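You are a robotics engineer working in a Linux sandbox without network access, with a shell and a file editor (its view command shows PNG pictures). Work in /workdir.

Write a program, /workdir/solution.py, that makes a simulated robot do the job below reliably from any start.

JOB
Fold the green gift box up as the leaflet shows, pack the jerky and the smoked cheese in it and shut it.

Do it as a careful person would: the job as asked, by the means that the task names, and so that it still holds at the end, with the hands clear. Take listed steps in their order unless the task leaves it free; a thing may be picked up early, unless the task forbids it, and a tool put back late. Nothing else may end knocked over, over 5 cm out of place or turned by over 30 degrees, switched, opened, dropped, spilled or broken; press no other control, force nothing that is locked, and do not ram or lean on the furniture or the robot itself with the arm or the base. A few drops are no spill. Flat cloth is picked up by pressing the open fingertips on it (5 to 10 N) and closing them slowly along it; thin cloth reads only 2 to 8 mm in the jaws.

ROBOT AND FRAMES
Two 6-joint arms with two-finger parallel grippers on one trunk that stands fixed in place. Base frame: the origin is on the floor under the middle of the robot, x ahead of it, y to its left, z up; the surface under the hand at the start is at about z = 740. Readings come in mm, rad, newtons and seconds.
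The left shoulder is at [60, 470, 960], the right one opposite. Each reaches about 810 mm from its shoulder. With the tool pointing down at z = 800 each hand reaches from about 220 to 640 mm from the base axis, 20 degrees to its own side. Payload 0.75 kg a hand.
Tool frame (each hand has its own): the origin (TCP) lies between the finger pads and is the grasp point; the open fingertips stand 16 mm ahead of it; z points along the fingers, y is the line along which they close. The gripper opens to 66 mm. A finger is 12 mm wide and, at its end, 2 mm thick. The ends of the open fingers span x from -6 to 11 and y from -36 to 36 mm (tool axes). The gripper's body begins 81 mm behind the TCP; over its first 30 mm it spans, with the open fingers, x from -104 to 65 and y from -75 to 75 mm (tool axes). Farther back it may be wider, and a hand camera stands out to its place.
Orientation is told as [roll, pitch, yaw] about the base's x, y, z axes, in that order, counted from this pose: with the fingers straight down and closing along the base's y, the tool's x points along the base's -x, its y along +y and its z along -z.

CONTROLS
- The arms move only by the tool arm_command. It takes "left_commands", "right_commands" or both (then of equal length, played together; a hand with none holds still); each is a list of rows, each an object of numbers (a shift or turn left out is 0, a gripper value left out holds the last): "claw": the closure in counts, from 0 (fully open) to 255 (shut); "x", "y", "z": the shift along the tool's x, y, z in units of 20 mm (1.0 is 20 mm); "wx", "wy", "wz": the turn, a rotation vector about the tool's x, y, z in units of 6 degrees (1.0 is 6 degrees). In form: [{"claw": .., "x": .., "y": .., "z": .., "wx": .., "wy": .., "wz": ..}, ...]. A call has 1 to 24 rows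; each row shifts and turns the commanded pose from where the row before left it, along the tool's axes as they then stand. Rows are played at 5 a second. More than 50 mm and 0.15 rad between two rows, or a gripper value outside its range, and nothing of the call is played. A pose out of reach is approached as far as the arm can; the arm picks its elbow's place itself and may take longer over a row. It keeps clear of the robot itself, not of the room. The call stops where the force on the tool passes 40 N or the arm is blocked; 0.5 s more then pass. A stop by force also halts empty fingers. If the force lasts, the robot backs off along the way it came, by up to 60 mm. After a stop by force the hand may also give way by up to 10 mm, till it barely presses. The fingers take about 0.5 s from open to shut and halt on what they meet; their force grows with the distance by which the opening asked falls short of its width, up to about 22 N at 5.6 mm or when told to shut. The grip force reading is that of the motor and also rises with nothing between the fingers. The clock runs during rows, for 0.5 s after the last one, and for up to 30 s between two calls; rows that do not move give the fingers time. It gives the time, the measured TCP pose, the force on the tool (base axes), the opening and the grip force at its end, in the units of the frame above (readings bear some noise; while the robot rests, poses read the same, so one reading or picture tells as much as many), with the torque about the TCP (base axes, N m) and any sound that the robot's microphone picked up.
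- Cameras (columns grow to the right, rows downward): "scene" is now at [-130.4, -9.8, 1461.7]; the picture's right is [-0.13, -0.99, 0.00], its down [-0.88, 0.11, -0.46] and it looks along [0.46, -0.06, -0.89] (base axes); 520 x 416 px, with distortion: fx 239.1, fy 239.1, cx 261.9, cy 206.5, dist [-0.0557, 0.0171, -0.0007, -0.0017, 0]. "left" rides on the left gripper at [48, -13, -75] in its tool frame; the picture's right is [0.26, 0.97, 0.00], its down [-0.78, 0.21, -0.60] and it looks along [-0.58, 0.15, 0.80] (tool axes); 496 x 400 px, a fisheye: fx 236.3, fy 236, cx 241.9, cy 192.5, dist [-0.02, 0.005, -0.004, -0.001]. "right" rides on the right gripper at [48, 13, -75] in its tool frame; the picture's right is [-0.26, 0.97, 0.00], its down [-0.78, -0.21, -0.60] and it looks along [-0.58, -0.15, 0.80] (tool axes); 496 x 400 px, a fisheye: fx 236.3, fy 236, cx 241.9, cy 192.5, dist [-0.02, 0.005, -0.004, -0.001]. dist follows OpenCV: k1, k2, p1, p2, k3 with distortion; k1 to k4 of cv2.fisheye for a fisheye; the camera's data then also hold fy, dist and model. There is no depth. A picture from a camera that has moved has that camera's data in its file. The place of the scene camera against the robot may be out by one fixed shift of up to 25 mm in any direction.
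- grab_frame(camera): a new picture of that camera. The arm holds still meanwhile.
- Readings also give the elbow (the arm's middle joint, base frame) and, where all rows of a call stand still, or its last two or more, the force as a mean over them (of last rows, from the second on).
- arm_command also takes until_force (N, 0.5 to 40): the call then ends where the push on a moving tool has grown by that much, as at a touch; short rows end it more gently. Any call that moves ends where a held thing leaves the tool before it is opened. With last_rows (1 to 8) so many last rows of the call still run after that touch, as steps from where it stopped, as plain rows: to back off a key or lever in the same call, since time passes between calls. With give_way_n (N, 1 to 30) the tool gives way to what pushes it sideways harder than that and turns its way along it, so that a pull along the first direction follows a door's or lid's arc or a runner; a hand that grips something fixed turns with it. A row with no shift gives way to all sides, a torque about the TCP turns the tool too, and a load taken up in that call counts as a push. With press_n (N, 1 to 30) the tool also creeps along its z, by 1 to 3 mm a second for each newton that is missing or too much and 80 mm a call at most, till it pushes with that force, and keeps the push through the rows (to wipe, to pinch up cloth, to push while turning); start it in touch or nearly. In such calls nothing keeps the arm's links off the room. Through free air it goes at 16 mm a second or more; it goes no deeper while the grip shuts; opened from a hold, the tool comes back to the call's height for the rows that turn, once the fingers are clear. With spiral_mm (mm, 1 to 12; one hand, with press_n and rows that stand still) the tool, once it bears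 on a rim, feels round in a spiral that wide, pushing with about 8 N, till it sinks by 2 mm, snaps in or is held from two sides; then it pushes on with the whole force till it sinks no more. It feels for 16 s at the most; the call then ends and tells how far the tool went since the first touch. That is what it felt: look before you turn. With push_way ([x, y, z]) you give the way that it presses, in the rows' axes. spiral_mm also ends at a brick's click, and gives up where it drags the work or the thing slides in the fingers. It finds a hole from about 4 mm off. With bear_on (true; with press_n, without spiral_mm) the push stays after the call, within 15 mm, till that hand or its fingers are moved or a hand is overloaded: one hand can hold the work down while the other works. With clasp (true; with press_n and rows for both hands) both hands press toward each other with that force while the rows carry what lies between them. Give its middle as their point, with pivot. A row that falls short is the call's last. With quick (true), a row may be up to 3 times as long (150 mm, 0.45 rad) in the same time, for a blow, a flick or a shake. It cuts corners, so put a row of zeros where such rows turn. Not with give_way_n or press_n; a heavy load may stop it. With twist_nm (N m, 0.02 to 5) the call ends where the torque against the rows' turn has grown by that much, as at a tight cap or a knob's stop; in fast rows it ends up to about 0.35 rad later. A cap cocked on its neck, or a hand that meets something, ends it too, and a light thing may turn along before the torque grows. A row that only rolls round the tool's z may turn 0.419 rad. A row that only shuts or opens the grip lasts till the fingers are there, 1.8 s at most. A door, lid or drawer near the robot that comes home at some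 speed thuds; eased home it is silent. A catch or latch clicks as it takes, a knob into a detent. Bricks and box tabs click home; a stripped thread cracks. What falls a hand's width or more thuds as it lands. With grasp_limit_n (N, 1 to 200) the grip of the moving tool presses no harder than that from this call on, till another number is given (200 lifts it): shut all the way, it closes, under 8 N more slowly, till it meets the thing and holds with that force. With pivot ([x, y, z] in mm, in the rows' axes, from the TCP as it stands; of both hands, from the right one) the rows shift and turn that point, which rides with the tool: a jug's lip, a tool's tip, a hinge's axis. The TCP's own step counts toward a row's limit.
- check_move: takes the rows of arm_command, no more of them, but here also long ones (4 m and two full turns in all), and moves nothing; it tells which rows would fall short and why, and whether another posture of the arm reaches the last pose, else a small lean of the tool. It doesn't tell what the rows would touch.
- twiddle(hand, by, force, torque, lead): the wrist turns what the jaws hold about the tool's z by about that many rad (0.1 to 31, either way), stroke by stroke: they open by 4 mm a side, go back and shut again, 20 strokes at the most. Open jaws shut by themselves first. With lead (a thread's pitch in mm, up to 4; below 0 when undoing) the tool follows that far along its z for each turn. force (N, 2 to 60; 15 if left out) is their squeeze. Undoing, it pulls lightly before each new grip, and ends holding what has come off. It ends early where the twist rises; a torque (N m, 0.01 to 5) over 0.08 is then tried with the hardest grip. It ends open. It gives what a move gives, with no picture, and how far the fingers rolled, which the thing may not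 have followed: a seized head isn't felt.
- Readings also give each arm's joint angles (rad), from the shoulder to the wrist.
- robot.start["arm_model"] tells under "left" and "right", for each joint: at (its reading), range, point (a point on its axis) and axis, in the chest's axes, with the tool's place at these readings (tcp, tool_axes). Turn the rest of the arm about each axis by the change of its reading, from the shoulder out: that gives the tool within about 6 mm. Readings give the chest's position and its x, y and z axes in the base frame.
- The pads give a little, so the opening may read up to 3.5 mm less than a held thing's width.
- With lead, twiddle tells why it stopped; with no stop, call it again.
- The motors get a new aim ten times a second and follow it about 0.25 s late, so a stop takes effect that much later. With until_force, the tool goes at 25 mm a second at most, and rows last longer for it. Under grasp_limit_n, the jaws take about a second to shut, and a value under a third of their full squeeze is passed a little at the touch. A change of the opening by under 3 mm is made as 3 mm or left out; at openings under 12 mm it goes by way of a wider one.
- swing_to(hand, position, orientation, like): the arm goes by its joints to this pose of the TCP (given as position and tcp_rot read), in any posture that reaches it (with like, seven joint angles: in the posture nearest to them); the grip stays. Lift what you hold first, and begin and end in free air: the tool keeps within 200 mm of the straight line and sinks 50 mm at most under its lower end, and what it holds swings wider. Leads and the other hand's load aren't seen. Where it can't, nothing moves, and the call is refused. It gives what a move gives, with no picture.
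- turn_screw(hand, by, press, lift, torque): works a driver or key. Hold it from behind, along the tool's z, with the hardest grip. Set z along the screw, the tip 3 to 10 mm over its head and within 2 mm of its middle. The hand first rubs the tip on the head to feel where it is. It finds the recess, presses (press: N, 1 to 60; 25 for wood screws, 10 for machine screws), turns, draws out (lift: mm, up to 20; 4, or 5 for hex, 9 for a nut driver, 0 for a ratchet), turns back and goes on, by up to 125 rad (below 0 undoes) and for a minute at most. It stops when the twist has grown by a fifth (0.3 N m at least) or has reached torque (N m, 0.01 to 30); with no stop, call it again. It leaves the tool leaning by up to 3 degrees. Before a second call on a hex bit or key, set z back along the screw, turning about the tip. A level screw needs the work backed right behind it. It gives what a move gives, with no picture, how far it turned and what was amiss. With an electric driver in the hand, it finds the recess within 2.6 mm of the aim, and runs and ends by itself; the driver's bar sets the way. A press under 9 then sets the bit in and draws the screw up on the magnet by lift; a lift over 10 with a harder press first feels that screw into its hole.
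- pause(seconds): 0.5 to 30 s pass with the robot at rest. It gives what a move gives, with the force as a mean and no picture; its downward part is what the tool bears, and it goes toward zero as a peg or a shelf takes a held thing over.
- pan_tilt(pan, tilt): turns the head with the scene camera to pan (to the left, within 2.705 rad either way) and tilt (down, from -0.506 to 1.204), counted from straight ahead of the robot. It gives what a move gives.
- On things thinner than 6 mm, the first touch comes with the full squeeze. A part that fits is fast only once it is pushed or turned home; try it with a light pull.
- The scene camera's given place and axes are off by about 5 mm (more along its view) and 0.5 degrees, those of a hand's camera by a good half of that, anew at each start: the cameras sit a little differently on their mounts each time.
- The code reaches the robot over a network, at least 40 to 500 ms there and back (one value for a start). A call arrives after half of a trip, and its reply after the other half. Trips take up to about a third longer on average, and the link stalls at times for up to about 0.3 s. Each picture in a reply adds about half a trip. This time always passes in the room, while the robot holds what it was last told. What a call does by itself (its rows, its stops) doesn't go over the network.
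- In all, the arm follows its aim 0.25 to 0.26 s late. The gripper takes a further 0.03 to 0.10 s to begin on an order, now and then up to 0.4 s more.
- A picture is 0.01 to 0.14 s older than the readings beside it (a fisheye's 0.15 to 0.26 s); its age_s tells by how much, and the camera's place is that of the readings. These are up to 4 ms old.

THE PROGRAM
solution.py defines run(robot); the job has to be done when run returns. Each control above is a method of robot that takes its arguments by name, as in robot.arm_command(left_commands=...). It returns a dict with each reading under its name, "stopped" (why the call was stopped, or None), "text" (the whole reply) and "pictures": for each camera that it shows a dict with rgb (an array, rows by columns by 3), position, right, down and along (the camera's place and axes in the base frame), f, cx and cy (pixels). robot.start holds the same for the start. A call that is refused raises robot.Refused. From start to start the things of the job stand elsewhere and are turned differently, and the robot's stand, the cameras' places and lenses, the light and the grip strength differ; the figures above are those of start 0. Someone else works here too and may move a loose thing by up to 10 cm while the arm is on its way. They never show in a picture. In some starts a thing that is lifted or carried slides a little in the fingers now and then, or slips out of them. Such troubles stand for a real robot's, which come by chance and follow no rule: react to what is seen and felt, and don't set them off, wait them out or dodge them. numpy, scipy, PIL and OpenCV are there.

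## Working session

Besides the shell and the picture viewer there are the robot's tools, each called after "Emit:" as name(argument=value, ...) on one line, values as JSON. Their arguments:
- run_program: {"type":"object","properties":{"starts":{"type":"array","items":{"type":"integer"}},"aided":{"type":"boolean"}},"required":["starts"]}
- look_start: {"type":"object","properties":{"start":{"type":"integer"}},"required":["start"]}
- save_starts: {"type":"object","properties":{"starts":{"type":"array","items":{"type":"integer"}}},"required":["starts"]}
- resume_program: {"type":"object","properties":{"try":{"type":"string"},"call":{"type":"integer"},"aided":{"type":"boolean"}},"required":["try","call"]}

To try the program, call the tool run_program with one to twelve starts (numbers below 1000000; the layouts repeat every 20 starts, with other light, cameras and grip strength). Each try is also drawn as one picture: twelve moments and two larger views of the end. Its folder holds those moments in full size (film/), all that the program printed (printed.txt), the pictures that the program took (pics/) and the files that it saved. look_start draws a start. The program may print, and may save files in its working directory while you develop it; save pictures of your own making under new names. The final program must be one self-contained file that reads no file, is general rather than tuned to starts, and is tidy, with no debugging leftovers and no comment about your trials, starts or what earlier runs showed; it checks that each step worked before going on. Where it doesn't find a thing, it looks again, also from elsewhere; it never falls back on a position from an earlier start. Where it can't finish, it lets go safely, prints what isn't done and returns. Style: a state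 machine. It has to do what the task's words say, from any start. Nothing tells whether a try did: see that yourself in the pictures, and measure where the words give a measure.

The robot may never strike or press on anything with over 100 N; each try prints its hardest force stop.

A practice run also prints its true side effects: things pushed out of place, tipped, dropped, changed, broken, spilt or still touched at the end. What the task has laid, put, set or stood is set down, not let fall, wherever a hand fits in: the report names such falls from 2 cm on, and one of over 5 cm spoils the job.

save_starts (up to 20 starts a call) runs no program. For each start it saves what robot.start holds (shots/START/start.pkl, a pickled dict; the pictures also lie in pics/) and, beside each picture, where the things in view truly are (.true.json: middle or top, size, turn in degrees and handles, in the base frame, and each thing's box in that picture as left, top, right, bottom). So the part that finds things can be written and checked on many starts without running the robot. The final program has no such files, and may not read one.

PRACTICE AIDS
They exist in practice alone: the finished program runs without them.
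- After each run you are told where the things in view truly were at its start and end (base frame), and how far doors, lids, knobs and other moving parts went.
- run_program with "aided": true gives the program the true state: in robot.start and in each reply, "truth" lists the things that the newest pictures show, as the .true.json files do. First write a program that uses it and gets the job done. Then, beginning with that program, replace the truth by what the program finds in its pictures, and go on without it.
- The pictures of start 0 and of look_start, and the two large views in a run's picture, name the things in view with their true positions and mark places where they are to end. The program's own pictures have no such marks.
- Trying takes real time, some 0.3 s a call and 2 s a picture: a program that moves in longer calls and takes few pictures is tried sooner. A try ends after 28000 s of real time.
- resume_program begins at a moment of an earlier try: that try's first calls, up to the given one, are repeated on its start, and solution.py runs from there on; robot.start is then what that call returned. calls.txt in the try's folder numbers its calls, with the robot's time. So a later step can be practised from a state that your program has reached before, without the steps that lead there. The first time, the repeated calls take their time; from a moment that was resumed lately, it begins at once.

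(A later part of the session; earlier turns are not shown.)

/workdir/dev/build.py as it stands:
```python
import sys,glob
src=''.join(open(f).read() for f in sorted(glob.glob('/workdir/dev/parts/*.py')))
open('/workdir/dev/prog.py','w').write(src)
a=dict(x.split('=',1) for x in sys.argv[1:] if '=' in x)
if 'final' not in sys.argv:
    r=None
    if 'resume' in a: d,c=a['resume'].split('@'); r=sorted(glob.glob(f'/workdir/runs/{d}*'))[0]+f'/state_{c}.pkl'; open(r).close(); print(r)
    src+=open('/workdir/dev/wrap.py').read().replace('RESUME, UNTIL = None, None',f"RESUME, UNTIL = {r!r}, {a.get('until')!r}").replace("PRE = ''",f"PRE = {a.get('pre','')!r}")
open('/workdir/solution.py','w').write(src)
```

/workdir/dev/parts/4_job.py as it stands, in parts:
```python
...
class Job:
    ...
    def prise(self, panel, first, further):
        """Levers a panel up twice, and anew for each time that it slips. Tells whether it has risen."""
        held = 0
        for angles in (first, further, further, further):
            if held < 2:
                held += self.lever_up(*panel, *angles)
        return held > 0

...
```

```bash
cd /workdir; grep -E "lever_up:11[67][0-9]|sweep|LOOK" runs/070_start50/log.txt | sed -E 's/ F\[[^]]*\]//g' | cut -c1-120 | grep -v o66 | head -30; python3 dev/build.py
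```

```text
177 LOOK left True n223 s0.97 0.7s pose[378.6 179.6   3.3] err[-0.4 -1.4  0.3] I=17~1/11
180 LOOK left True n222 s0.93 0.7s pose[379.1 178.9   3.3] err[ 0.1 -2.1  0.3] I=17~1/11
187 LOOK right True n231 s0.95 0.7s pose[378.9 178.4   3.3] err[-0.1 -2.6  0.3] I=17~1/11
197 LOOK left True n218 s0.98 0.7s pose[387.1 170.8   1.8] err[-0.9 -0.2  0.8] I=17~1/11?
206 LOOK left True n173 s0.99 1.1s pose[387.7 170.6   1.9] err[-0.3 -1.4  0.9] I=17~1/11 Ls=-0~2/0
211 lever_up:1165 l[-110 52 2] e[0 2 -0] o58 box[0 1 1 -1 0]
212 lever_up:1166 l[-106 52 14] e[0 2 -1] o57 box[0 1 1 -1 0] Ls=28
217 lever_up:1165 l[-109 52 2] e[0 2 -0] o56 box[1 0 1 -1 0]
218 lever_up:1166 l[-102 51 19] e[0 1 -0] o54 box[1 0 1 -1 0] Ls=50
219 lever_up:1168 l[-105 51 23] e[1 1 1] o65 box[1 0 1 -2 0] Ls=22
227 LOOK left True n176 s0.99 0.7s pose[391.6 167.5  -1. ] err[-0.4 -1.5  0. ] I=17~1/11 Ls=84~1/84 LFe=-20~10/-12
235 LOOK left True n164 s0.96 1.0s pose[391.9 167.4  -1. ] err[-0.1 -1.6  1. ] I=17~1/11 Ls=92~1/93 LFe=-20~10/-37 LBe=-
```

Emit:
run_program(starts=[60,61,62,63,65,66,70,71,73,74,77,78], aided=true)

```text
start 60: the program ran to its end; ended at 1264 s after 601 calls; force stops 0; side effects: none; picture: runs/071_start60/film.png
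truly, at the start (base frame, mm): green gift box middle [338.0, 16.0, 741.0], turned 1.0 degrees; jerky middle [381.0, -315.0, 750.0], turned 174.0 degrees; green gift box inside top [338.0, 17.0, 743.0], turned 1.0 degrees; smoked cheese middle [466.0, -228.0, 751.0], turned 161.0 degrees; green gift box inner wall middle [340.0, -152.0, 741.0], turned to -0.0 degrees (shut 90.0, open 0.0); breaker points middle [333.0, -513.0, 748.0], turned -90.0 degrees; condenser middle [408.0, -513.0, 748.0], turned -90.0 degrees; green gift box wall top middle [340.0, -122.0, 741.0], turned to -0.0 degrees (shut 90.0, open 0.0); green gift box left side middle [224.0, 14.0, 741.0], turned to -0.0 degrees (shut 90.0, open 0.0); green gift box front wall middle [339.0, -93.0, 741.0], turned to -0.0 degrees (shut 90.0, open 0.0); green gift box back wall middle [336.0, 124.0, 741.0], turned to -0.0 degrees (shut 90.0, open 0.0); green gift box left back ear middle [223.0, 122.0, 741.0], turned to 0.0 degrees (shut 90.0, open 0.0); green gift box left front ear middle [226.0, -93.0, 741.0], turned to -0.0 degrees (shut 90.0, open 0.0); green gift box right side middle [451.0, 17.0, 741.0], turned to -0.0 degrees (shut 90.0, open 0.0); green gift box right front ear middle [452.0, -90.0, 741.0], turned to -0.0 degrees (shut 90.0, open 0.0); green gift box right back ear middle [449.0, 125.0, 741.0], turned to 0.0 degrees (shut 90.0, open 0.0)
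truly, at the end (base frame, mm): green gift box middle [335.0, -8.0, 741.0], turned -1.0 degrees; smoked cheese middle [369.0, -1.0, 754.0], turned -90.0 degrees; breaker points middle [333.0, -513.0, 748.0], turned -90.0 degrees; green gift box wall top middle [334.0, -86.0, 795.0], turned to 88.3 degrees (shut 90.0, open 0.0); green gift box front wall middle [334.0, -90.0, 768.0], turned to 89.5 degrees (shut 90.0, open 0.0); condenser middle [408.0, -513.0, 748.0], turned -90.0 degrees; green gift box inner wall middle [334.0, -82.0, 769.0], turned to 90.9 degrees (shut 90.0, open 0.0); green gift box lid flap middle [334.0, -78.0, 772.0], turned to 87.2 degrees (shut 90.0, open 0.0); green gift box lid middle [335.0, -1.0, 794.0], turned to 92.6 degrees (shut 90.0, open 0.0); breaker plate middle [359.0, -610.0, 749.0], turned -90.0 degrees; green gift box left lid wing middle [252.0, -3.0, 774.0], turned to 88.0 degrees (shut 90.0, open 0.0); green gift box left side middle [248.0, -7.0, 768.0], turned to 89.3 degrees (shut 90.0, open 0.0); green gift box right lid wing middle [417.0, -5.0, 774.0], turned to 88.0 degrees (shut 90.0, open 0.0); green gift box right side middle [422.0, -9.0, 768.0], turned to 89.3 degrees (shut 90.0, open 0.0); green gift box back wall middle [336.0, 75.0, 768.0], turned to 87.6 degrees (shut 90.0, open 0.0); green gift box left back ear middle [278.0, 71.0, 768.0], turned to 89.5 degrees (shut 90.0, open 0.0)
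truly, parts that move: green gift box inner wall turns from 90 (shut) to 0 (open) degrees: -0 at the start, -0.1 to 122.1 on the way, 90.9 at the end; green gift box wall top turns from 90 (shut) to 0 (open) degrees: -0 at the start, -2.5 to 89.5 on the way, 88.3 at the end; green gift box left side turns from 90 (shut) to 0 (open) degrees: -0 at the start, -0 to 148.8 on the way, 89.3 at the end; green gift box front wall turns from 90 (shut) to 0 (open) degrees: -0 at the start, -7.1 to 90.5 on the way, 89.5 at the end; green gift box back wall turns from 90 (shut) to 0 (open) degrees: -0 at the start, -1.8 to 90.5 on the way, 87.6 at the end; green gift box left back ear turns from 90 (shut) to 0 (open) degrees: 0 at the start, -35.7 to 161 on the way, 89.5 at the end; green gift box left front ear turns from 90 (shut) to 0 (open) degrees: -0 at the start, -35.7 to 142 on the way, 89.6 at the end; green gift box right side turns from 90 (shut) to 0 (open) degrees: -0 at the start, -0 to 156.9 on the way, 89.3 at the end
@ 518 pack: the jerky is not between the fingers
The box is folded, packed and shut.

start 61: the program ran to its end; ended at 1194 s after 555 calls; force stops 0; side effects: none; picture: runs/071_start61/film.png
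truly, at the start (base frame, mm): green gift box middle [339.0, 35.0, 741.0], turned 9.0 degrees; jerky middle [518.0, -200.0, 750.0], turned -66.0 degrees; green gift box inside top [339.0, 37.0, 743.0], turned 9.0 degrees; smoked cheese middle [321.0, -227.0, 751.0], turned 83.0 degrees; green gift box inner wall middle [367.0, -130.0, 741.0], turned to -0.0 degrees (shut 90.0, open 0.0); green gift box left side middle [228.0, 17.0, 741.0], turned to -0.0 degrees (shut 90.0, open 0.0); green gift box wall top middle [362.0, -101.0, 741.0], turned to -0.0 degrees (shut 90.0, open 0.0); green gift box back wall middle [322.0, 142.0, 741.0], turned to -0.0 degrees (shut 90.0, open 0.0); green gift box left back ear middle [210.0, 123.0, 741.0], turned to 0.0 degrees (shut 90.0, open 0.0); green gift box front wall middle [357.0, -72.0, 741.0], turned to -0.0 degrees (shut 90.0, open 0.0); green gift box left front ear middle [246.0, -90.0, 741.0], turned to -0.0 degrees (shut 90.0, open 0.0); green gift box right front ear middle [469.0, -52.0, 741.0], turned to -0.0 degrees (shut 90.0, open 0.0); green gift box right side middle [451.0, 54.0, 741.0], turned to -0.0 degrees (shut 90.0, open 0.0); condenser middle [408.0, -513.0, 748.0], turned -90.0 degrees; green gift box right back ear middle [433.0, 160.0, 741.0], turned to 0.0 degrees (shut 90.0, open 0.0); green gift box lid middle [305.0, 244.0, 741.0], turned to 0.0 degrees (shut 90.0, open 0.0)
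truly, at the end (base frame, mm): green gift box middle [352.0, -5.0, 741.0], turned -1.0 degrees; smoked cheese middle [381.0, 0.0, 754.0], turned 89.0 degrees; breaker points middle [333.0, -513.0, 748.0], turned -90.0 degrees; green gift box wall top middle [351.0, -83.0, 795.0], turned to 85.8 degrees (shut 90.0, open 0.0); condenser middle [408.0, -513.0, 748.0], turned -90.0 degrees; green gift box front wall middle [351.0, -86.0, 768.0], turned to 89.5 degrees (shut 90.0, open 0.0); green gift box inner wall middle [351.0, -79.0, 769.0], turned to 93.4 degrees (shut 90.0, open 0.0); green gift box lid flap middle [351.0, -75.0, 771.0], turned to 86.9 degrees (shut 90.0, open 0.0); breaker plate middle [359.0, -610.0, 749.0], turned -90.0 degrees; green gift box lid middle [352.0, 3.0, 794.0], turned to 92.9 degrees (shut 90.0, open 0.0); green gift box left side middle [265.0, -3.0, 768.0], turned to 89.4 degrees (shut 90.0, open 0.0); green gift box left lid wing middle [269.0, 1.0, 773.0], turned to 88.0 degrees (shut 90.0, open 0.0); green gift box right lid wing middle [435.0, -2.0, 773.0], turned to 88.0 degrees (shut 90.0, open 0.0); green gift box right side middle [439.0, -6.0, 768.0], turned to 89.4 degrees (shut 90.0, open 0.0); green gift box left back ear middle [296.0, 75.0, 768.0], turned to 89.5 degrees (shut 90.0, open 0.0); green gift box back wall middle [354.0, 78.0, 768.0], turned to 87.6 degrees (shut 90.0, open 0.0)
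truly, parts that move: green gift box inner wall turns from 90 (shut) to 0 (open) degrees: -0 at the start, -1.5 to 130 on the way, 93.4 at the end; green gift box left side turns from 90 (shut) to 0 (open) degrees: -0 at the start, -0 to 158.9 on the way, 89.4 at the end; green gift box wall top turns from 90 (shut) to 0 (open) degrees: -0 at the start, -0.7 to 88.2 on the way, 85.8 at the end; green gift box back wall turns from 90 (shut) to 0 (open) degrees: -0 at the start, -1.8 to 90.5 on the way, 87.6 at the end; green gift box left back ear turns from 90 (shut) to 0 (open) degrees: 0 at the start, -71.5 to 158.8 on the way, 89.5 at the end; green gift box front wall turns from 90 (shut) to 0 (open) degrees: -0 at the start, -5.1 to 90.6 on the way, 89.5 at the end; green gift box left front ear turns from 90 (shut) to 0 (open) degrees: -0 at the start, -71.5 to 146.5 on the way, 89.6 at the end; green gift box right front ear turns from 90 (shut) to 0 (open) degrees: -0 at the start, -64.4 to 146.2 on the way, 89.6 at the end
The box is folded, packed and shut.

start 62: the program ran to its end; ended at 1131 s after 576 calls; force stops 0; side effects: none; picture: runs/071_start62/film.png
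truly, at the start (base frame, mm): green gift box middle [382.0, 94.0, 741.0], turned 20.0 degrees; jerky middle [320.0, -180.0, 750.0], turned 87.0 degrees; green gift box inside top [381.0, 96.0, 743.0], turned 20.0 degrees; smoked cheese middle [598.0, -156.0, 751.0], turned 160.0 degrees; green gift box inner wall middle [438.0, -64.0, 741.0], turned to -0.0 degrees (shut 90.0, open 0.0); green gift box left front ear middle [311.0, -45.0, 741.0], turned to -0.0 degrees (shut 90.0, open 0.0); green gift box wall top middle [428.0, -36.0, 741.0], turned to -0.0 degrees (shut 90.0, open 0.0); green gift box back wall middle [345.0, 196.0, 741.0], turned to -0.0 degrees (shut 90.0, open 0.0); green gift box front wall middle [418.0, -8.0, 741.0], turned to -0.0 degrees (shut 90.0, open 0.0); green gift box left side middle [275.0, 56.0, 741.0], turned to -0.0 degrees (shut 90.0, open 0.0); green gift box left back ear middle [239.0, 158.0, 741.0], turned to 0.0 degrees (shut 90.0, open 0.0); green gift box right side middle [488.0, 132.0, 741.0], turned to -0.0 degrees (shut 90.0, open 0.0); green gift box right back ear middle [452.0, 234.0, 741.0], turned to 0.0 degrees (shut 90.0, open 0.0); green gift box lid middle [311.0, 293.0, 741.0], turned to 0.0 degrees (shut 90.0, open 0.0); green gift box left lid wing middle [213.0, 262.0, 741.0], turned to 0.0 degrees (shut 90.0, open 0.0); green gift box right front ear middle [524.0, 31.0, 741.0], turned to -0.0 degrees (shut 90.0, open 0.0)
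truly, at the end (base frame, mm): green gift box middle [362.0, -9.0, 741.0], turned -1.0 degrees; smoked cheese middle [392.0, -4.0, 754.0], turned -91.0 degrees; breaker points middle [383.0, -463.0, 748.0], turned -90.0 degrees; green gift box wall top middle [360.0, -88.0, 795.0], turned to 87.8 degrees (shut 90.0, open 0.0); condenser middle [458.0, -463.0, 748.0], turned -90.0 degrees; green gift box front wall middle [360.0, -91.0, 768.0], turned to 89.5 degrees (shut 90.0, open 0.0); green gift box inner wall middle [360.0, -84.0, 769.0], turned to 91.4 degrees (shut 90.0, open 0.0); green gift box lid flap middle [360.0, -79.0, 771.0], turned to 86.9 degrees (shut 90.0, open 0.0); breaker plate middle [409.0, -560.0, 749.0], turned -90.0 degrees; green gift box lid middle [362.0, -2.0, 794.0], turned to 92.9 degrees (shut 90.0, open 0.0); green gift box left side middle [275.0, -7.0, 768.0], turned to 89.4 degrees (shut 90.0, open 0.0); green gift box left lid wing middle [279.0, -4.0, 773.0], turned to 88.0 degrees (shut 90.0, open 0.0); green gift box right lid wing middle [445.0, -7.0, 773.0], turned to 88.0 degrees (shut 90.0, open 0.0); green gift box right side middle [449.0, -11.0, 768.0], turned to 89.4 degrees (shut 90.0, open 0.0); green gift box left back ear middle [306.0, 70.0, 768.0], turned to 89.5 degrees (shut 90.0, open 0.0); green gift box back wall middle [363.0, 73.0, 768.0], turned to 87.6 degrees (shut 90.0, open 0.0)
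truly, parts that move: green gift box inner wall turns from 90 (shut) to 0 (open) degrees: -0 at the start, -0.3 to 125.7 on the way, 91.4 at the end; green gift box left front ear turns from 90 (shut) to 0 (open) degrees: -0 at the start, -71.3 to 142.1 on the way, 89.6 at the end; green gift box wall top turns from 90 (shut) to 0 (open) degrees: -0 at the start, -1.7 to 88.7 on the way, 87.8 at the end; green gift box back wall turns from 90 (shut) to 0 (open) degrees: -0 at the start, -1.8 to 90.5 on the way, 87.6 at the end; green gift box front wall turns from 90 (shut) to 0 (open) degrees: -0 at the start, -5.5 to 90.6 on the way, 89.5 at the end; green gift box left side turns from 90 (shut) to 0 (open) degrees: -0 at the start, -0 to 158.8 on the way, 89.4 at the end; green gift box left back ear turns from 90 (shut) to 0 (open) degrees: 0 at the start, -71.3 to 157.9 on the way, 89.5 at the end; green gift box right side turns from 90 (shut) to 0 (open) degrees: -0 at the start, -0 to 157.7 on the way, 89.4 at the end
The box is folded, packed and shut.

start 63: the program ran to its end; ended at 1213 s after 636 calls; force stops 0; side effects: none; picture: runs/071_start63/film.png
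truly, at the start (base frame, mm): green gift box middle [334.0, 18.0, 741.0], turned -8.0 degrees; jerky middle [313.0, -262.0, 750.0], turned -88.0 degrees; green gift box inside top [334.0, 19.0, 743.0], turned -8.0 degrees; smoked cheese middle [438.0, -240.0, 751.0], turned 173.0 degrees; green gift box back wall middle [349.0, 125.0, 741.0], turned to -0.0 degrees (shut 90.0, open 0.0); green gift box right side middle [446.0, 3.0, 741.0], turned to -0.0 degrees (shut 90.0, open 0.0); green gift box right back ear middle [461.0, 109.0, 741.0], turned to 0.0 degrees (shut 90.0, open 0.0); green gift box left side middle [222.0, 33.0, 741.0], turned to -0.0 degrees (shut 90.0, open 0.0); green gift box left back ear middle [237.0, 139.0, 741.0], turned to 0.0 degrees (shut 90.0, open 0.0); gift box leaflet middle [588.0, 55.0, 873.0], turned -91.0 degrees; green gift box front wall middle [320.0, -90.0, 741.0], turned to -0.0 degrees (shut 90.0, open 0.0); green gift box lid middle [362.0, 227.0, 741.0], turned to 0.0 degrees (shut 90.0, open 0.0); green gift box right front ear middle [432.0, -104.0, 741.0], turned to -0.0 degrees (shut 90.0, open 0.0); green gift box wall top middle [316.0, -119.0, 741.0], turned to -0.0 degrees (shut 90.0, open 0.0); green gift box right lid wing middle [464.0, 217.0, 741.0], turned to 0.0 degrees (shut 90.0, open 0.0); green gift box left front ear middle [208.0, -74.0, 741.0], turned to -0.0 degrees (shut 90.0, open 0.0)
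truly, at the end (base frame, mm): green gift box middle [325.0, -8.0, 741.0], turned -2.0 degrees; smoked cheese middle [355.0, 3.0, 754.0], turned -91.0 degrees; breaker points middle [333.0, -513.0, 748.0], turned -90.0 degrees; green gift box wall top middle [323.0, -86.0, 795.0], turned to 85.5 degrees (shut 90.0, open 0.0); green gift box front wall middle [323.0, -89.0, 768.0], turned to 89.5 degrees (shut 90.0, open 0.0); condenser middle [408.0, -513.0, 748.0], turned -90.0 degrees; green gift box inner wall middle [323.0, -82.0, 769.0], turned to 93.7 degrees (shut 90.0, open 0.0); green gift box lid flap middle [323.0, -78.0, 772.0], turned to 87.2 degrees (shut 90.0, open 0.0); green gift box lid middle [325.0, -1.0, 794.0], turned to 92.5 degrees (shut 90.0, open 0.0); breaker plate middle [359.0, -610.0, 749.0], turned -90.0 degrees; green gift box left lid wing middle [243.0, -1.0, 774.0], turned to 88.0 degrees (shut 90.0, open 0.0); green gift box left side middle [238.0, -5.0, 768.0], turned to 89.3 degrees (shut 90.0, open 0.0); green gift box right lid wing middle [408.0, -6.0, 774.0], turned to 88.0 degrees (shut 90.0, open 0.0); green gift box right side middle [412.0, -10.0, 768.0], turned to 89.3 degrees (shut 90.0, open 0.0); green gift box back wall middle [328.0, 75.0, 768.0], turned to 87.7 degrees (shut 90.0, open 0.0); green gift box right back ear middle [385.0, 69.0, 768.0], turned to 89.5 degrees (shut 90.0, open 0.0)
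truly, parts that move: green gift box back wall turns from 90 (shut) to 0 (open) degrees: -0 at the start, -1.8 to 90.5 on the way, 87.7 at the end; green gift box right side turns from 90 (shut) to 0 (open) degrees: -0 at the start, -0 to 158.3 on the way, 89.3 at the end; green gift box right back ear turns from 90 (shut) to 0 (open) degrees: 0 at the start, -69.6 to 160.7 on the way, 89.5 at the end; green gift box left side turns from 90 (shut) to 0 (open) degrees: -0 at the start, -0 to 157.7 on the way, 89.3 at the end; green gift box left back ear turns from 90 (shut) to 0 (open) degrees: 0 at the start, -67.6 to 159.8 on the way, 89.5 at the end; green gift box front wall turns from 90 (shut) to 0 (open) degrees: -0 at the start, -4.9 to 90.6 on the way, 89.5 at the end; green gift box lid turns from 90 (shut) to 0 (open) degrees: 0 at the start, -12.8 to 92.5 on the way, 92.5 at the end; green gift box right front ear turns from 90 (shut) to 0 (open) degrees: -0 at the start, -69.7 to 147.1 on the way, 89.6 at the end
The box is folded, packed and shut.

start 65: the program ran to its end; ended at 1330 s after 572 calls; force stops 0; side effects: none; picture: runs/071_start65/film.png
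truly, at the start (base frame, mm): green gift box middle [329.0, 157.0, 741.0], turned 3.0 degrees; jerky middle [382.0, -124.0, 750.0], turned 7.0 degrees; green gift box inside top [329.0, 159.0, 743.0], turned 3.0 degrees; smoked cheese middle [379.0, -197.0, 751.0], turned -177.0 degrees; green gift box right back ear middle [436.0, 270.0, 741.0], turned to 0.0 degrees (shut 90.0, open 0.0); green gift box right side middle [442.0, 163.0, 741.0], turned to -0.0 degrees (shut 90.0, open 0.0); green gift box back wall middle [323.0, 265.0, 741.0], turned to -0.0 degrees (shut 90.0, open 0.0); green gift box right lid wing middle [420.0, 376.0, 741.0], turned to 0.0 degrees (shut 90.0, open 0.0); green gift box lid middle [318.0, 368.0, 741.0], turned to 0.0 degrees (shut 90.0, open 0.0); green gift box right front ear middle [447.0, 55.0, 741.0], turned to -0.0 degrees (shut 90.0, open 0.0); green gift box front wall middle [334.0, 49.0, 741.0], turned to -0.0 degrees (shut 90.0, open 0.0); green gift box left back ear middle [211.0, 259.0, 741.0], turned to 0.0 degrees (shut 90.0, open 0.0); green gift box left side middle [216.0, 151.0, 741.0], turned to -0.0 degrees (shut 90.0, open 0.0); green gift box wall top middle [336.0, 19.0, 741.0], turned to -0.0 degrees (shut 90.0, open 0.0); gift box leaflet middle [695.0, 254.0, 873.0], turned -96.0 degrees; green gift box inner wall middle [337.0, -11.0, 741.0], turned to -0.0 degrees (shut 90.0, open 0.0)
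truly, at the end (base frame, mm): green gift box middle [366.0, -4.0, 741.0], turned 0.0 degrees; smoked cheese middle [396.0, 7.0, 754.0], turned -89.0 degrees; breaker points middle [433.0, -413.0, 748.0], turned -90.0 degrees; green gift box wall top middle [366.0, -82.0, 795.0], turned to 88.1 degrees (shut 90.0, open 0.0); condenser middle [508.0, -413.0, 748.0], turned -90.0 degrees; green gift box front wall middle [366.0, -85.0, 768.0], turned to 89.5 degrees (shut 90.0, open 0.0); green gift box inner wall middle [366.0, -78.0, 769.0], turned to 91.1 degrees (shut 90.0, open 0.0); green gift box lid flap middle [366.0, -74.0, 770.0], turned to 86.7 degrees (shut 90.0, open 0.0); breaker plate middle [459.0, -510.0, 749.0], turned -90.0 degrees; green gift box lid middle [366.0, 4.0, 793.0], turned to 93.1 degrees (shut 90.0, open 0.0); green gift box left side middle [280.0, -3.0, 768.0], turned to 89.4 degrees (shut 90.0, open 0.0); green gift box left lid wing middle [284.0, 1.0, 773.0], turned to 88.0 degrees (shut 90.0, open 0.0); green gift box right lid wing middle [449.0, 0.0, 773.0], turned to 89.3 degrees (shut 90.0, open 0.0); green gift box right side middle [453.0, -4.0, 768.0], turned to 89.4 degrees (shut 90.0, open 0.0); green gift box left back ear middle [309.0, 75.0, 768.0], turned to 89.5 degrees (shut 90.0, open 0.0); green gift box back wall middle [367.0, 79.0, 768.0], turned to 87.7 degrees (shut 90.0, open 0.0)
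truly, parts that move: green gift box right back ear turns from 90 (shut) to 0 (open) degrees: 0 at the start, -29.3 to 158.5 on the way, 89.5 at the end; green gift box right side turns from 90 (shut) to 0 (open) degrees: -0 at the start, -0 to 147.4 on the way, 89.4 at the end; green gift box back wall turns from 90 (shut) to 0 (open) degrees: -0 at the start, -1.8 to 90.5 on the way, 87.7 at the end; green gift box right lid wing turns from 90 (shut) to 0 (open) degrees: 0 at the start, 0 to 153.4 on the way, 89.3 at the end; green gift box lid turns from 90 (shut) to 0 (open) degrees: 0 at the start, -7.4 to 93.1 on the way, 93.1 at the end; green gift box right front ear turns from 90 (shut) to 0 (open) degrees: -0 at the start, -29.4 to 142.1 on the way, 89.6 at the end; green gift box front wall turns from 90 (shut) to 0 (open) degrees: -0 at the start, -7.5 to 90.5 on the way, 89.5 at the end; green gift box left back ear turns from 90 (shut) to 0 (open) degrees: 0 at the start, -70.3 to 159.8 on the way, 89.5 at the end
The box is folded, packed and shut.

start 66: the program ran to its end; ended at 1340 s after 599 calls; force stops 0; side effects: none; picture: runs/071_start66/film.png
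truly, at the start (base frame, mm): green gift box middle [393.0, 84.0, 741.0], turned 1.0 degrees; jerky middle [466.0, -141.0, 750.0], turned 14.0 degrees; green gift box inside top [393.0, 85.0, 743.0], turned 1.0 degrees; smoked cheese middle [627.0, -161.0, 751.0], turned -142.0 degrees; green gift box left side middle [280.0, 82.0, 741.0], turned to -0.0 degrees (shut 90.0, open 0.0); green gift box left back ear middle [279.0, 190.0, 741.0], turned to 0.0 degrees (shut 90.0, open 0.0); green gift box back wall middle [392.0, 192.0, 741.0], turned to -0.0 degrees (shut 90.0, open 0.0); breaker points middle [483.0, -413.0, 748.0], turned -90.0 degrees; green gift box inner wall middle [395.0, -84.0, 741.0], turned to -0.0 degrees (shut 90.0, open 0.0); green gift box left front ear middle [282.0, -25.0, 741.0], turned to -0.0 degrees (shut 90.0, open 0.0); green gift box wall top middle [395.0, -55.0, 741.0], turned to -0.0 degrees (shut 90.0, open 0.0); green gift box front wall middle [395.0, -25.0, 741.0], turned to -0.0 degrees (shut 90.0, open 0.0); condenser middle [558.0, -413.0, 748.0], turned -90.0 degrees; green gift box left lid wing middle [289.0, 297.0, 741.0], turned to 0.0 degrees (shut 90.0, open 0.0); green gift box right side middle [507.0, 85.0, 741.0], turned to -0.0 degrees (shut 90.0, open 0.0); green gift box lid middle [391.0, 295.0, 741.0], turned to 0.0 degrees (shut 90.0, open 0.0)
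truly, at the end (base frame, mm): green gift box middle [362.0, -6.0, 741.0], turned -1.0 degrees; smoked cheese middle [393.0, 3.0, 754.0], turned -90.0 degrees; breaker points middle [483.0, -413.0, 748.0], turned -90.0 degrees; green gift box wall top middle [361.0, -84.0, 795.0], turned to 87.6 degrees (shut 90.0, open 0.0); green gift box front wall middle [361.0, -87.0, 768.0], turned to 89.5 degrees (shut 90.0, open 0.0); green gift box inner wall middle [362.0, -80.0, 769.0], turned to 91.6 degrees (shut 90.0, open 0.0); green gift box lid flap middle [362.0, -76.0, 770.0], turned to 86.9 degrees (shut 90.0, open 0.0); condenser middle [558.0, -413.0, 748.0], turned -90.0 degrees; breaker plate middle [509.0, -510.0, 749.0], turned -90.0 degrees; green gift box lid middle [362.0, 1.0, 793.0], turned to 92.9 degrees (shut 90.0, open 0.0); green gift box left side middle [276.0, -5.0, 768.0], turned to 89.4 degrees (shut 90.0, open 0.0); green gift box left lid wing middle [280.0, -1.0, 773.0], turned to 88.0 degrees (shut 90.0, open 0.0); green gift box right lid wing middle [445.0, -3.0, 773.0], turned to 88.0 degrees (shut 90.0, open 0.0); green gift box right side middle [449.0, -7.0, 768.0], turned to 89.4 degrees (shut 90.0, open 0.0); green gift box left back ear middle [306.0, 73.0, 768.0], turned to 89.7 degrees (shut 90.0, open 0.0); green gift box back wall middle [363.0, 77.0, 768.0], turned to 87.8 degrees (shut 90.0, open 0.0)
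truly, parts that move: green gift box left side turns from 90 (shut) to 0 (open) degrees: -0 at the start, -0 to 151.6 on the way, 89.4 at the end; green gift box left back ear turns from 90 (shut) to 0 (open) degrees: 0 at the start, -46.9 to 160.7 on the way, 89.7 at the end; green gift box back wall turns from 90 (shut) to 0 (open) degrees: -0 at the start, -1.9 to 90.5 on the way, 87.8 at the end; green gift box inner wall turns from 90 (shut) to 0 (open) degrees: -0 at the start, -0.1 to 122.2 on the way, 91.6 at the end; green gift box left front ear turns from 90 (shut) to 0 (open) degrees: -0 at the start, -46.9 to 142.2 on the way, 89.6 at the end; green gift box wall top turns from 90 (shut) to 0 (open) degrees: -0 at the start, -0.9 to 88.7 on the way, 87.6 at the end; green gift box front wall turns from 90 (shut) to 0 (open) degrees: -0 at the start, -6.2 to 90.6 on the way, 89.5 at the end; green gift box left lid wing turns from 90 (shut) to 0 (open) degrees: 0 at the start, 0 to 150.5 on the way, 88 at the end
@ 103 make_room: the jerky is not between the fingers
The box is folded, packed and shut.

start 70: the program ran to its end; ended at 1165 s after 605 calls; force stops 0; side effects: none; picture: runs/071_start70/film.png
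truly, at the start (base frame, mm): green gift box middle [362.0, 168.0, 741.0], turned -1.0 degrees; jerky middle [419.0, -137.0, 750.0], turned 114.0 degrees; green gift box inside top [362.0, 170.0, 743.0], turned -1.0 degrees; smoked cheese middle [544.0, -160.0, 751.0], turned -41.0 degrees; green gift box back wall middle [363.0, 276.0, 741.0], turned to -0.0 degrees (shut 90.0, open 0.0); green gift box right back ear middle [476.0, 274.0, 741.0], turned to 0.0 degrees (shut 90.0, open 0.0); green gift box right side middle [475.0, 167.0, 741.0], turned to -0.0 degrees (shut 90.0, open 0.0); green gift box lid middle [365.0, 379.0, 741.0], turned to 0.0 degrees (shut 90.0, open 0.0); green gift box right lid wing middle [467.0, 381.0, 741.0], turned to 0.0 degrees (shut 90.0, open 0.0); green gift box left back ear middle [250.0, 277.0, 741.0], turned to 0.0 degrees (shut 90.0, open 0.0); green gift box left side middle [249.0, 169.0, 741.0], turned to -0.0 degrees (shut 90.0, open 0.0); green gift box inner wall middle [360.0, 0.0, 741.0], turned to -0.0 degrees (shut 90.0, open 0.0); green gift box front wall middle [361.0, 60.0, 741.0], turned to -0.0 degrees (shut 90.0, open 0.0); green gift box right front ear middle [474.0, 59.0, 741.0], turned to -0.0 degrees (shut 90.0, open 0.0); green gift box wall top middle [360.0, 30.0, 741.0], turned to -0.0 degrees (shut 90.0, open 0.0); green gift box left lid wing middle [262.0, 384.0, 741.0], turned to 0.0 degrees (shut 90.0, open 0.0)
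truly, at the end (base frame, mm): green gift box middle [366.0, -8.0, 741.0], turned -1.0 degrees; smoked cheese middle [397.0, -2.0, 754.0], turned 89.0 degrees; breaker points middle [433.0, -413.0, 748.0], turned -90.0 degrees; green gift box wall top middle [364.0, -87.0, 795.0], turned to 88.0 degrees (shut 90.0, open 0.0); green gift box front wall middle [364.0, -90.0, 768.0], turned to 89.5 degrees (shut 90.0, open 0.0); condenser middle [508.0, -413.0, 748.0], turned -90.0 degrees; green gift box inner wall middle [364.0, -83.0, 769.0], turned to 91.2 degrees (shut 90.0, open 0.0); green gift box lid flap middle [364.0, -79.0, 769.0], turned to 87.0 degrees (shut 90.0, open 0.0); breaker plate middle [459.0, -510.0, 749.0], turned -90.0 degrees; green gift box lid middle [366.0, -2.0, 793.0], turned to 92.9 degrees (shut 90.0, open 0.0); green gift box left side middle [279.0, -6.0, 768.0], turned to 89.4 degrees (shut 90.0, open 0.0); green gift box left lid wing middle [283.0, -3.0, 772.0], turned to 88.0 degrees (shut 90.0, open 0.0); green gift box right lid wing middle [448.0, -7.0, 772.0], turned to 88.0 degrees (shut 90.0, open 0.0); green gift box right side middle [452.0, -10.0, 768.0], turned to 89.4 degrees (shut 90.0, open 0.0); green gift box left back ear middle [310.0, 71.0, 768.0], turned to 90.2 degrees (shut 90.0, open 0.0); green gift box back wall middle [368.0, 74.0, 768.0], turned to 88.2 degrees (shut 90.0, open 0.0)
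truly, parts that move: green gift box back wall turns from 90 (shut) to 0 (open) degrees: -0 at the start, -1.8 to 90.5 on the way, 88.2 at the end; green gift box right back ear turns from 90 (shut) to 0 (open) degrees: 0 at the start, -63.3 to 160 on the way, 90.2 at the end; green gift box right side turns from 90 (shut) to 0 (open) degrees: -0 at the start, -0 to 156.5 on the way, 89.4 at the end; green gift box lid turns from 90 (shut) to 0 (open) degrees: 0 at the start, -13.3 to 92.9 on the way, 92.9 at the end; green gift box right lid wing turns from 90 (shut) to 0 (open) degrees: 0 at the start, 0 to 151.8 on the way, 88 at the end; green gift box left back ear turns from 90 (shut) to 0 (open) degrees: 0 at the start, -44.8 to 160.5 on the way, 90.2 at the end; green gift box left side turns from 90 (shut) to 0 (open) degrees: -0 at the start, -0 to 151 on the way, 89.4 at the end; green gift box inner wall turns from 90 (shut) to 0 (open) degrees: -0 at the start, -0.1 to 124.5 on the way, 91.2 at the end
The box is folded, packed and shut.

start 71: the program ran to its end; ended at 1161 s after 612 calls; force stops 0; side effects: none; picture: runs/071_start71/film.png
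truly, at the start (base frame, mm): green gift box middle [418.0, 87.0, 741.0], turned -4.0 degrees; jerky middle [390.0, -183.0, 750.0], turned 19.0 degrees; green gift box inside top [418.0, 89.0, 743.0], turned -4.0 degrees; smoked cheese middle [534.0, -140.0, 751.0], turned 24.0 degrees; green gift box left side middle [305.0, 96.0, 741.0], turned to -0.0 degrees (shut 90.0, open 0.0); breaker plate middle [459.0, -560.0, 749.0], turned -90.0 degrees; distributor shaft middle [552.0, -875.0, 793.0], turned -90.0 degrees; green gift box left back ear middle [314.0, 203.0, 741.0], turned to 0.0 degrees (shut 90.0, open 0.0); green gift box left front ear middle [297.0, -11.0, 741.0], turned to -0.0 degrees (shut 90.0, open 0.0); green gift box back wall middle [426.0, 195.0, 741.0], turned to -0.0 degrees (shut 90.0, open 0.0); breaker points middle [433.0, -463.0, 748.0], turned -90.0 degrees; green gift box front wall middle [410.0, -21.0, 741.0], turned to -0.0 degrees (shut 90.0, open 0.0); green gift box wall top middle [408.0, -51.0, 741.0], turned to -0.0 degrees (shut 90.0, open 0.0); green gift box left lid wing middle [332.0, 309.0, 741.0], turned to 0.0 degrees (shut 90.0, open 0.0); green gift box inner wall middle [405.0, -80.0, 741.0], turned to -0.0 degrees (shut 90.0, open 0.0); condenser middle [508.0, -463.0, 748.0], turned -90.0 degrees
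truly, at the end (base frame, mm): green gift box middle [362.0, -3.0, 741.0], turned -1.0 degrees; smoked cheese middle [390.0, 2.0, 754.0], turned 89.0 degrees; breaker points middle [433.0, -463.0, 748.0], turned -90.0 degrees; green gift box wall top middle [360.0, -82.0, 795.0], turned to 88.1 degrees (shut 90.0, open 0.0); green gift box front wall middle [360.0, -85.0, 768.0], turned to 89.5 degrees (shut 90.0, open 0.0); green gift box inner wall middle [360.0, -78.0, 769.0], turned to 91.1 degrees (shut 90.0, open 0.0); green gift box lid flap middle [360.0, -74.0, 772.0], turned to 87.2 degrees (shut 90.0, open 0.0); condenser middle [508.0, -463.0, 748.0], turned -90.0 degrees; breaker plate middle [459.0, -560.0, 749.0], turned -90.0 degrees; green gift box lid middle [362.0, 4.0, 794.0], turned to 92.5 degrees (shut 90.0, open 0.0); green gift box left side middle [275.0, -1.0, 768.0], turned to 89.4 degrees (shut 90.0, open 0.0); green gift box left lid wing middle [279.0, 2.0, 774.0], turned to 88.0 degrees (shut 90.0, open 0.0); green gift box right lid wing middle [445.0, -1.0, 774.0], turned to 88.0 degrees (shut 90.0, open 0.0); green gift box right side middle [449.0, -5.0, 768.0], turned to 89.4 degrees (shut 90.0, open 0.0); green gift box left back ear middle [306.0, 76.0, 768.0], turned to 89.5 degrees (shut 90.0, open 0.0); green gift box back wall middle [364.0, 79.0, 768.0], turned to 87.6 degrees (shut 90.0, open 0.0)
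truly, parts that move: green gift box left side turns from 90 (shut) to 0 (open) degrees: -0 at the start, -0 to 156.1 on the way, 89.4 at the end; green gift box left back ear turns from 90 (shut) to 0 (open) degrees: 0 at the start, -62.6 to 159 on the way, 89.5 at the end; green gift box left front ear turns from 90 (shut) to 0 (open) degrees: -0 at the start, -62.6 to 144.8 on the way, 89.6 at the end; green gift box back wall turns from 90 (shut) to 0 (open) degrees: -0 at the start, -1.9 to 90.5 on the way, 87.6 at the end; green gift box front wall turns from 90 (shut) to 0 (open) degrees: -0 at the start, -3.6 to 90.5 on the way, 89.5 at the end; green gift box wall top turns from 90 (shut) to 0 (open) degrees: -0 at the start, -4.3 to 89.4 on the way, 88.1 at the end; green gift box left lid wing turns from 90 (shut) to 0 (open) degrees: 0 at the start, 0 to 143.8 on the way, 88 at the end; green gift box inner wall turns from 90 (shut) to 0 (open) degrees: -0 at the start, -0.1 to 127.2 on the way, 91.1 at the end
The box is folded, packed and shut.

start 73: the program ran to its end; ended at 1074 s after 553 calls; force stops 0; side effects: none; picture: runs/071_start73/film.png
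truly, at the start (base frame, mm): green gift box middle [321.0, 39.0, 741.0], turned -23.0 degrees; jerky middle [266.0, -216.0, 750.0], turned -43.0 degrees; green gift box inside top [322.0, 41.0, 743.0], turned -23.0 degrees; smoked cheese middle [485.0, -276.0, 751.0], turned 18.0 degrees; green gift box right side middle [425.0, -4.0, 741.0], turned to -0.0 degrees (shut 90.0, open 0.0); green gift box back wall middle [362.0, 139.0, 741.0], turned to -0.0 degrees (shut 90.0, open 0.0); green gift box front wall middle [279.0, -61.0, 741.0], turned to -0.0 degrees (shut 90.0, open 0.0); green gift box right back ear middle [467.0, 95.0, 741.0], turned to 0.0 degrees (shut 90.0, open 0.0); green gift box left side middle [216.0, 83.0, 741.0], turned to -0.0 degrees (shut 90.0, open 0.0); green gift box right front ear middle [384.0, -103.0, 741.0], turned to -0.0 degrees (shut 90.0, open 0.0); green gift box wall top middle [268.0, -88.0, 741.0], turned to -0.0 degrees (shut 90.0, open 0.0); green gift box left back ear middle [258.0, 182.0, 741.0], turned to 0.0 degrees (shut 90.0, open 0.0); green gift box inner wall middle [257.0, -115.0, 741.0], turned to -0.0 degrees (shut 90.0, open 0.0); green gift box left front ear middle [175.0, -17.0, 741.0], turned to -0.0 degrees (shut 90.0, open 0.0); green gift box lid middle [402.0, 235.0, 741.0], turned to 0.0 degrees (shut 90.0, open 0.0); green gift box right lid wing middle [498.0, 198.0, 741.0], turned to 0.0 degrees (shut 90.0, open 0.0)
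truly, at the end (base frame, mm): green gift box middle [357.0, -2.0, 741.0], turned -1.0 degrees; smoked cheese middle [386.0, 7.0, 754.0], turned 90.0 degrees; green gift box wall top middle [356.0, -80.0, 795.0], turned to 87.1 degrees (shut 90.0, open 0.0); breaker points middle [383.0, -513.0, 748.0], turned -90.0 degrees; green gift box front wall middle [356.0, -84.0, 768.0], turned to 89.5 degrees (shut 90.0, open 0.0); green gift box inner wall middle [356.0, -77.0, 769.0], turned to 92.1 degrees (shut 90.0, open 0.0); green gift box lid flap middle [356.0, -72.0, 771.0], turned to 86.9 degrees (shut 90.0, open 0.0); condenser middle [458.0, -513.0, 748.0], turned -90.0 degrees; green gift box lid middle [357.0, 5.0, 794.0], turned to 92.9 degrees (shut 90.0, open 0.0); green gift box left side middle [270.0, -1.0, 768.0], turned to 89.4 degrees (shut 90.0, open 0.0); green gift box left lid wing middle [274.0, 3.0, 773.0], turned to 88.0 degrees (shut 90.0, open 0.0); breaker plate middle [409.0, -610.0, 749.0], turned -90.0 degrees; green gift box right lid wing middle [439.0, 1.0, 773.0], turned to 88.8 degrees (shut 90.0, open 0.0); green gift box right side middle [443.0, -3.0, 768.0], turned to 89.4 degrees (shut 90.0, open 0.0); green gift box left back ear middle [300.0, 77.0, 768.0], turned to 89.5 degrees (shut 90.0, open 0.0); green gift box back wall middle [358.0, 81.0, 768.0], turned to 87.6 degrees (shut 90.0, open 0.0)
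truly, parts that move: green gift box right side turns from 90 (shut) to 0 (open) degrees: -0 at the start, -0 to 153.6 on the way, 89.4 at the end; green gift box back wall turns from 90 (shut) to 0 (open) degrees: -0 at the start, -1.8 to 90.5 on the way, 87.6 at the end; green gift box front wall turns from 90 (shut) to 0 (open) degrees: -0 at the start, -4.7 to 90.6 on the way, 89.5 at the end; green gift box right back ear turns from 90 (shut) to 0 (open) degrees: 0 at the start, -53.8 to 160.1 on the way, 89.5 at the end; green gift box left side turns from 90 (shut) to 0 (open) degrees: -0 at the start, -0 to 156.9 on the way, 89.4 at the end; green gift box right front ear turns from 90 (shut) to 0 (open) degrees: -0 at the start, -53.8 to 145.1 on the way, 89.6 at the end; green gift box wall top turns from 90 (shut) to 0 (open) degrees: -0 at the start, -3.4 to 90.3 on the way, 87.1 at the end; green gift box left back ear turns from 90 (shut) to 0 (open) degrees: 0 at the start, -65.2 to 159.5 on the way, 89.5 at the end
The box is folded, packed and shut.

start 74: the program ran to its end; ended at 1207 s after 586 calls; force stops 0; side effects: none; picture: runs/071_start74/film.png
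truly, at the start (base frame, mm): green gift box middle [298.0, -4.0, 741.0], turned 5.0 degrees; jerky middle [436.0, -297.0, 750.0], turned 106.0 degrees; green gift box inside top [297.0, -2.0, 743.0], turned 5.0 degrees; smoked cheese middle [262.0, -292.0, 751.0], turned 80.0 degrees; green gift box right side middle [410.0, 7.0, 741.0], turned to -0.0 degrees (shut 90.0, open 0.0); green gift box back wall middle [288.0, 104.0, 741.0], turned to -0.0 degrees (shut 90.0, open 0.0); green gift box front wall middle [307.0, -111.0, 741.0], turned to -0.0 degrees (shut 90.0, open 0.0); green gift box right back ear middle [401.0, 114.0, 741.0], turned to 0.0 degrees (shut 90.0, open 0.0); green gift box right front ear middle [420.0, -101.0, 741.0], turned to -0.0 degrees (shut 90.0, open 0.0); green gift box wall top middle [310.0, -141.0, 741.0], turned to -0.0 degrees (shut 90.0, open 0.0); green gift box left side middle [185.0, -14.0, 741.0], turned to -0.0 degrees (shut 90.0, open 0.0); green gift box inner wall middle [313.0, -170.0, 741.0], turned to -0.0 degrees (shut 90.0, open 0.0); green gift box left back ear middle [175.0, 93.0, 741.0], turned to 0.0 degrees (shut 90.0, open 0.0); green gift box left front ear middle [195.0, -121.0, 741.0], turned to -0.0 degrees (shut 90.0, open 0.0); green gift box lid middle [279.0, 207.0, 741.0], turned to 0.0 degrees (shut 90.0, open 0.0); green gift box right lid wing middle [380.0, 219.0, 741.0], turned to 0.0 degrees (shut 90.0, open 0.0)
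truly, at the end (base frame, mm): green gift box middle [353.0, 3.0, 741.0], turned 1.0 degrees; smoked cheese middle [387.0, 12.0, 754.0], turned 91.0 degrees; green gift box wall top middle [354.0, -76.0, 795.0], turned to 86.8 degrees (shut 90.0, open 0.0); green gift box front wall middle [354.0, -79.0, 768.0], turned to 89.5 degrees (shut 90.0, open 0.0); green gift box inner wall middle [354.0, -72.0, 769.0], turned to 92.4 degrees (shut 90.0, open 0.0); green gift box lid flap middle [354.0, -67.0, 773.0], turned to 87.4 degrees (shut 90.0, open 0.0); breaker points middle [383.0, -563.0, 748.0], turned -90.0 degrees; condenser middle [458.0, -563.0, 748.0], turned -90.0 degrees; green gift box lid middle [353.0, 10.0, 795.0], turned to 92.3 degrees (shut 90.0, open 0.0); green gift box left lid wing middle [270.0, 6.0, 774.0], turned to 87.9 degrees (shut 90.0, open 0.0); green gift box left side middle [266.0, 2.0, 768.0], turned to 89.3 degrees (shut 90.0, open 0.0); green gift box right lid wing middle [436.0, 8.0, 774.0], turned to 87.9 degrees (shut 90.0, open 0.0); green gift box right side middle [440.0, 4.0, 768.0], turned to 89.3 degrees (shut 90.0, open 0.0); green gift box left back ear middle [295.0, 81.0, 768.0], turned to 89.5 degrees (shut 90.0, open 0.0); green gift box back wall middle [352.0, 86.0, 768.0], turned to 87.6 degrees (shut 90.0, open 0.0); breaker plate middle [409.0, -660.0, 749.0], turned -90.0 degrees
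truly, parts that move: green gift box right side turns from 90 (shut) to 0 (open) degrees: -0 at the start, -0 to 157.5 on the way, 89.3 at the end; green gift box back wall turns from 90 (shut) to 0 (open) degrees: -0 at the start, -1.7 to 90.5 on the way, 87.6 at the end; green gift box front wall turns from 90 (shut) to 0 (open) degrees: -0 at the start, -3.8 to 90.5 on the way, 89.5 at the end; green gift box right back ear turns from 90 (shut) to 0 (open) degrees: 0 at the start, -66.7 to 160.8 on the way, 89.5 at the end; green gift box right front ear turns from 90 (shut) to 0 (open) degrees: -0 at the start, -66.8 to 149.2 on the way, 89.6 at the end; green gift box wall top turns from 90 (shut) to 0 (open) degrees: -0 at the start, -3.2 to 89.2 on the way, 86.8 at the end; green gift box left side turns from 90 (shut) to 0 (open) degrees: -0 at the start, -0 to 158.1 on the way, 89.3 at the end; green gift box inner wall turns from 90 (shut) to 0 (open) degrees: -0 at the start, -0 to 126.4 on the way, 92.4 at the end
@ 0 find_blank: swing_to was refused: it found no way there; nothing moved
letting go: swing_to was refused: it found no way there; nothing moved
The box is folded, packed and shut.

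start 77: the program ran to its end; ended at 1294 s after 583 calls; force stops 0; side effects: none; picture: runs/071_start77/film.png
truly, at the start (base frame, mm): green gift box middle [436.0, 96.0, 741.0], turned 32.0 degrees; jerky middle [370.0, -135.0, 750.0], turned -71.0 degrees; green gift box inside top [435.0, 98.0, 743.0], turned 32.0 degrees; smoked cheese middle [512.0, -261.0, 751.0], turned 23.0 degrees; green gift box left side middle [339.0, 37.0, 741.0], turned to -0.0 degrees (shut 90.0, open 0.0); green gift box left back ear middle [283.0, 128.0, 741.0], turned to 0.0 degrees (shut 90.0, open 0.0); green gift box back wall middle [379.0, 188.0, 741.0], turned to -0.0 degrees (shut 90.0, open 0.0); green gift box left front ear middle [396.0, -55.0, 741.0], turned to -0.0 degrees (shut 90.0, open 0.0); green gift box front wall middle [493.0, 4.0, 741.0], turned to -0.0 degrees (shut 90.0, open 0.0); green gift box wall top middle [508.0, -21.0, 741.0], turned to -0.0 degrees (shut 90.0, open 0.0); green gift box left lid wing middle [236.0, 225.0, 741.0], turned to 0.0 degrees (shut 90.0, open 0.0); green gift box right side middle [532.0, 156.0, 741.0], turned to -0.0 degrees (shut 90.0, open 0.0); green gift box lid middle [324.0, 276.0, 741.0], turned to -0.0 degrees (shut 90.0, open 0.0); green gift box inner wall middle [524.0, -46.0, 741.0], turned to -0.0 degrees (shut 90.0, open 0.0); green gift box right back ear middle [475.0, 247.0, 741.0], turned to 0.0 degrees (shut 90.0, open 0.0); green gift box right front ear middle [588.0, 64.0, 741.0], turned to -0.0 degrees (shut 90.0, open 0.0)
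truly, at the end (base frame, mm): green gift box middle [354.0, -6.0, 741.0], turned -1.0 degrees; smoked cheese middle [381.0, 4.0, 754.0], turned 89.0 degrees; green gift box wall top middle [352.0, -85.0, 795.0], turned to 88.2 degrees (shut 90.0, open 0.0); green gift box front wall middle [352.0, -88.0, 768.0], turned to 89.5 degrees (shut 90.0, open 0.0); green gift box inner wall middle [353.0, -81.0, 769.0], turned to 91.0 degrees (shut 90.0, open 0.0); green gift box lid flap middle [353.0, -77.0, 772.0], turned to 87.1 degrees (shut 90.0, open 0.0); breaker points middle [483.0, -463.0, 748.0], turned -90.0 degrees; condenser middle [558.0, -463.0, 748.0], turned -90.0 degrees; green gift box lid middle [354.0, 1.0, 794.0], turned to 92.7 degrees (shut 90.0, open 0.0); green gift box left side middle [267.0, -5.0, 768.0], turned to 89.3 degrees (shut 90.0, open 0.0); green gift box left lid wing middle [271.0, -1.0, 774.0], turned to 88.0 degrees (shut 90.0, open 0.0); breaker plate middle [509.0, -560.0, 749.0], turned -90.0 degrees; green gift box right lid wing middle [436.0, -4.0, 774.0], turned to 88.3 degrees (shut 90.0, open 0.0); green gift box right side middle [440.0, -8.0, 768.0], turned to 89.3 degrees (shut 90.0, open 0.0); green gift box left back ear middle [297.0, 73.0, 768.0], turned to 89.5 degrees (shut 90.0, open 0.0); green gift box back wall middle [355.0, 76.0, 768.0], turned to 87.7 degrees (shut 90.0, open 0.0)
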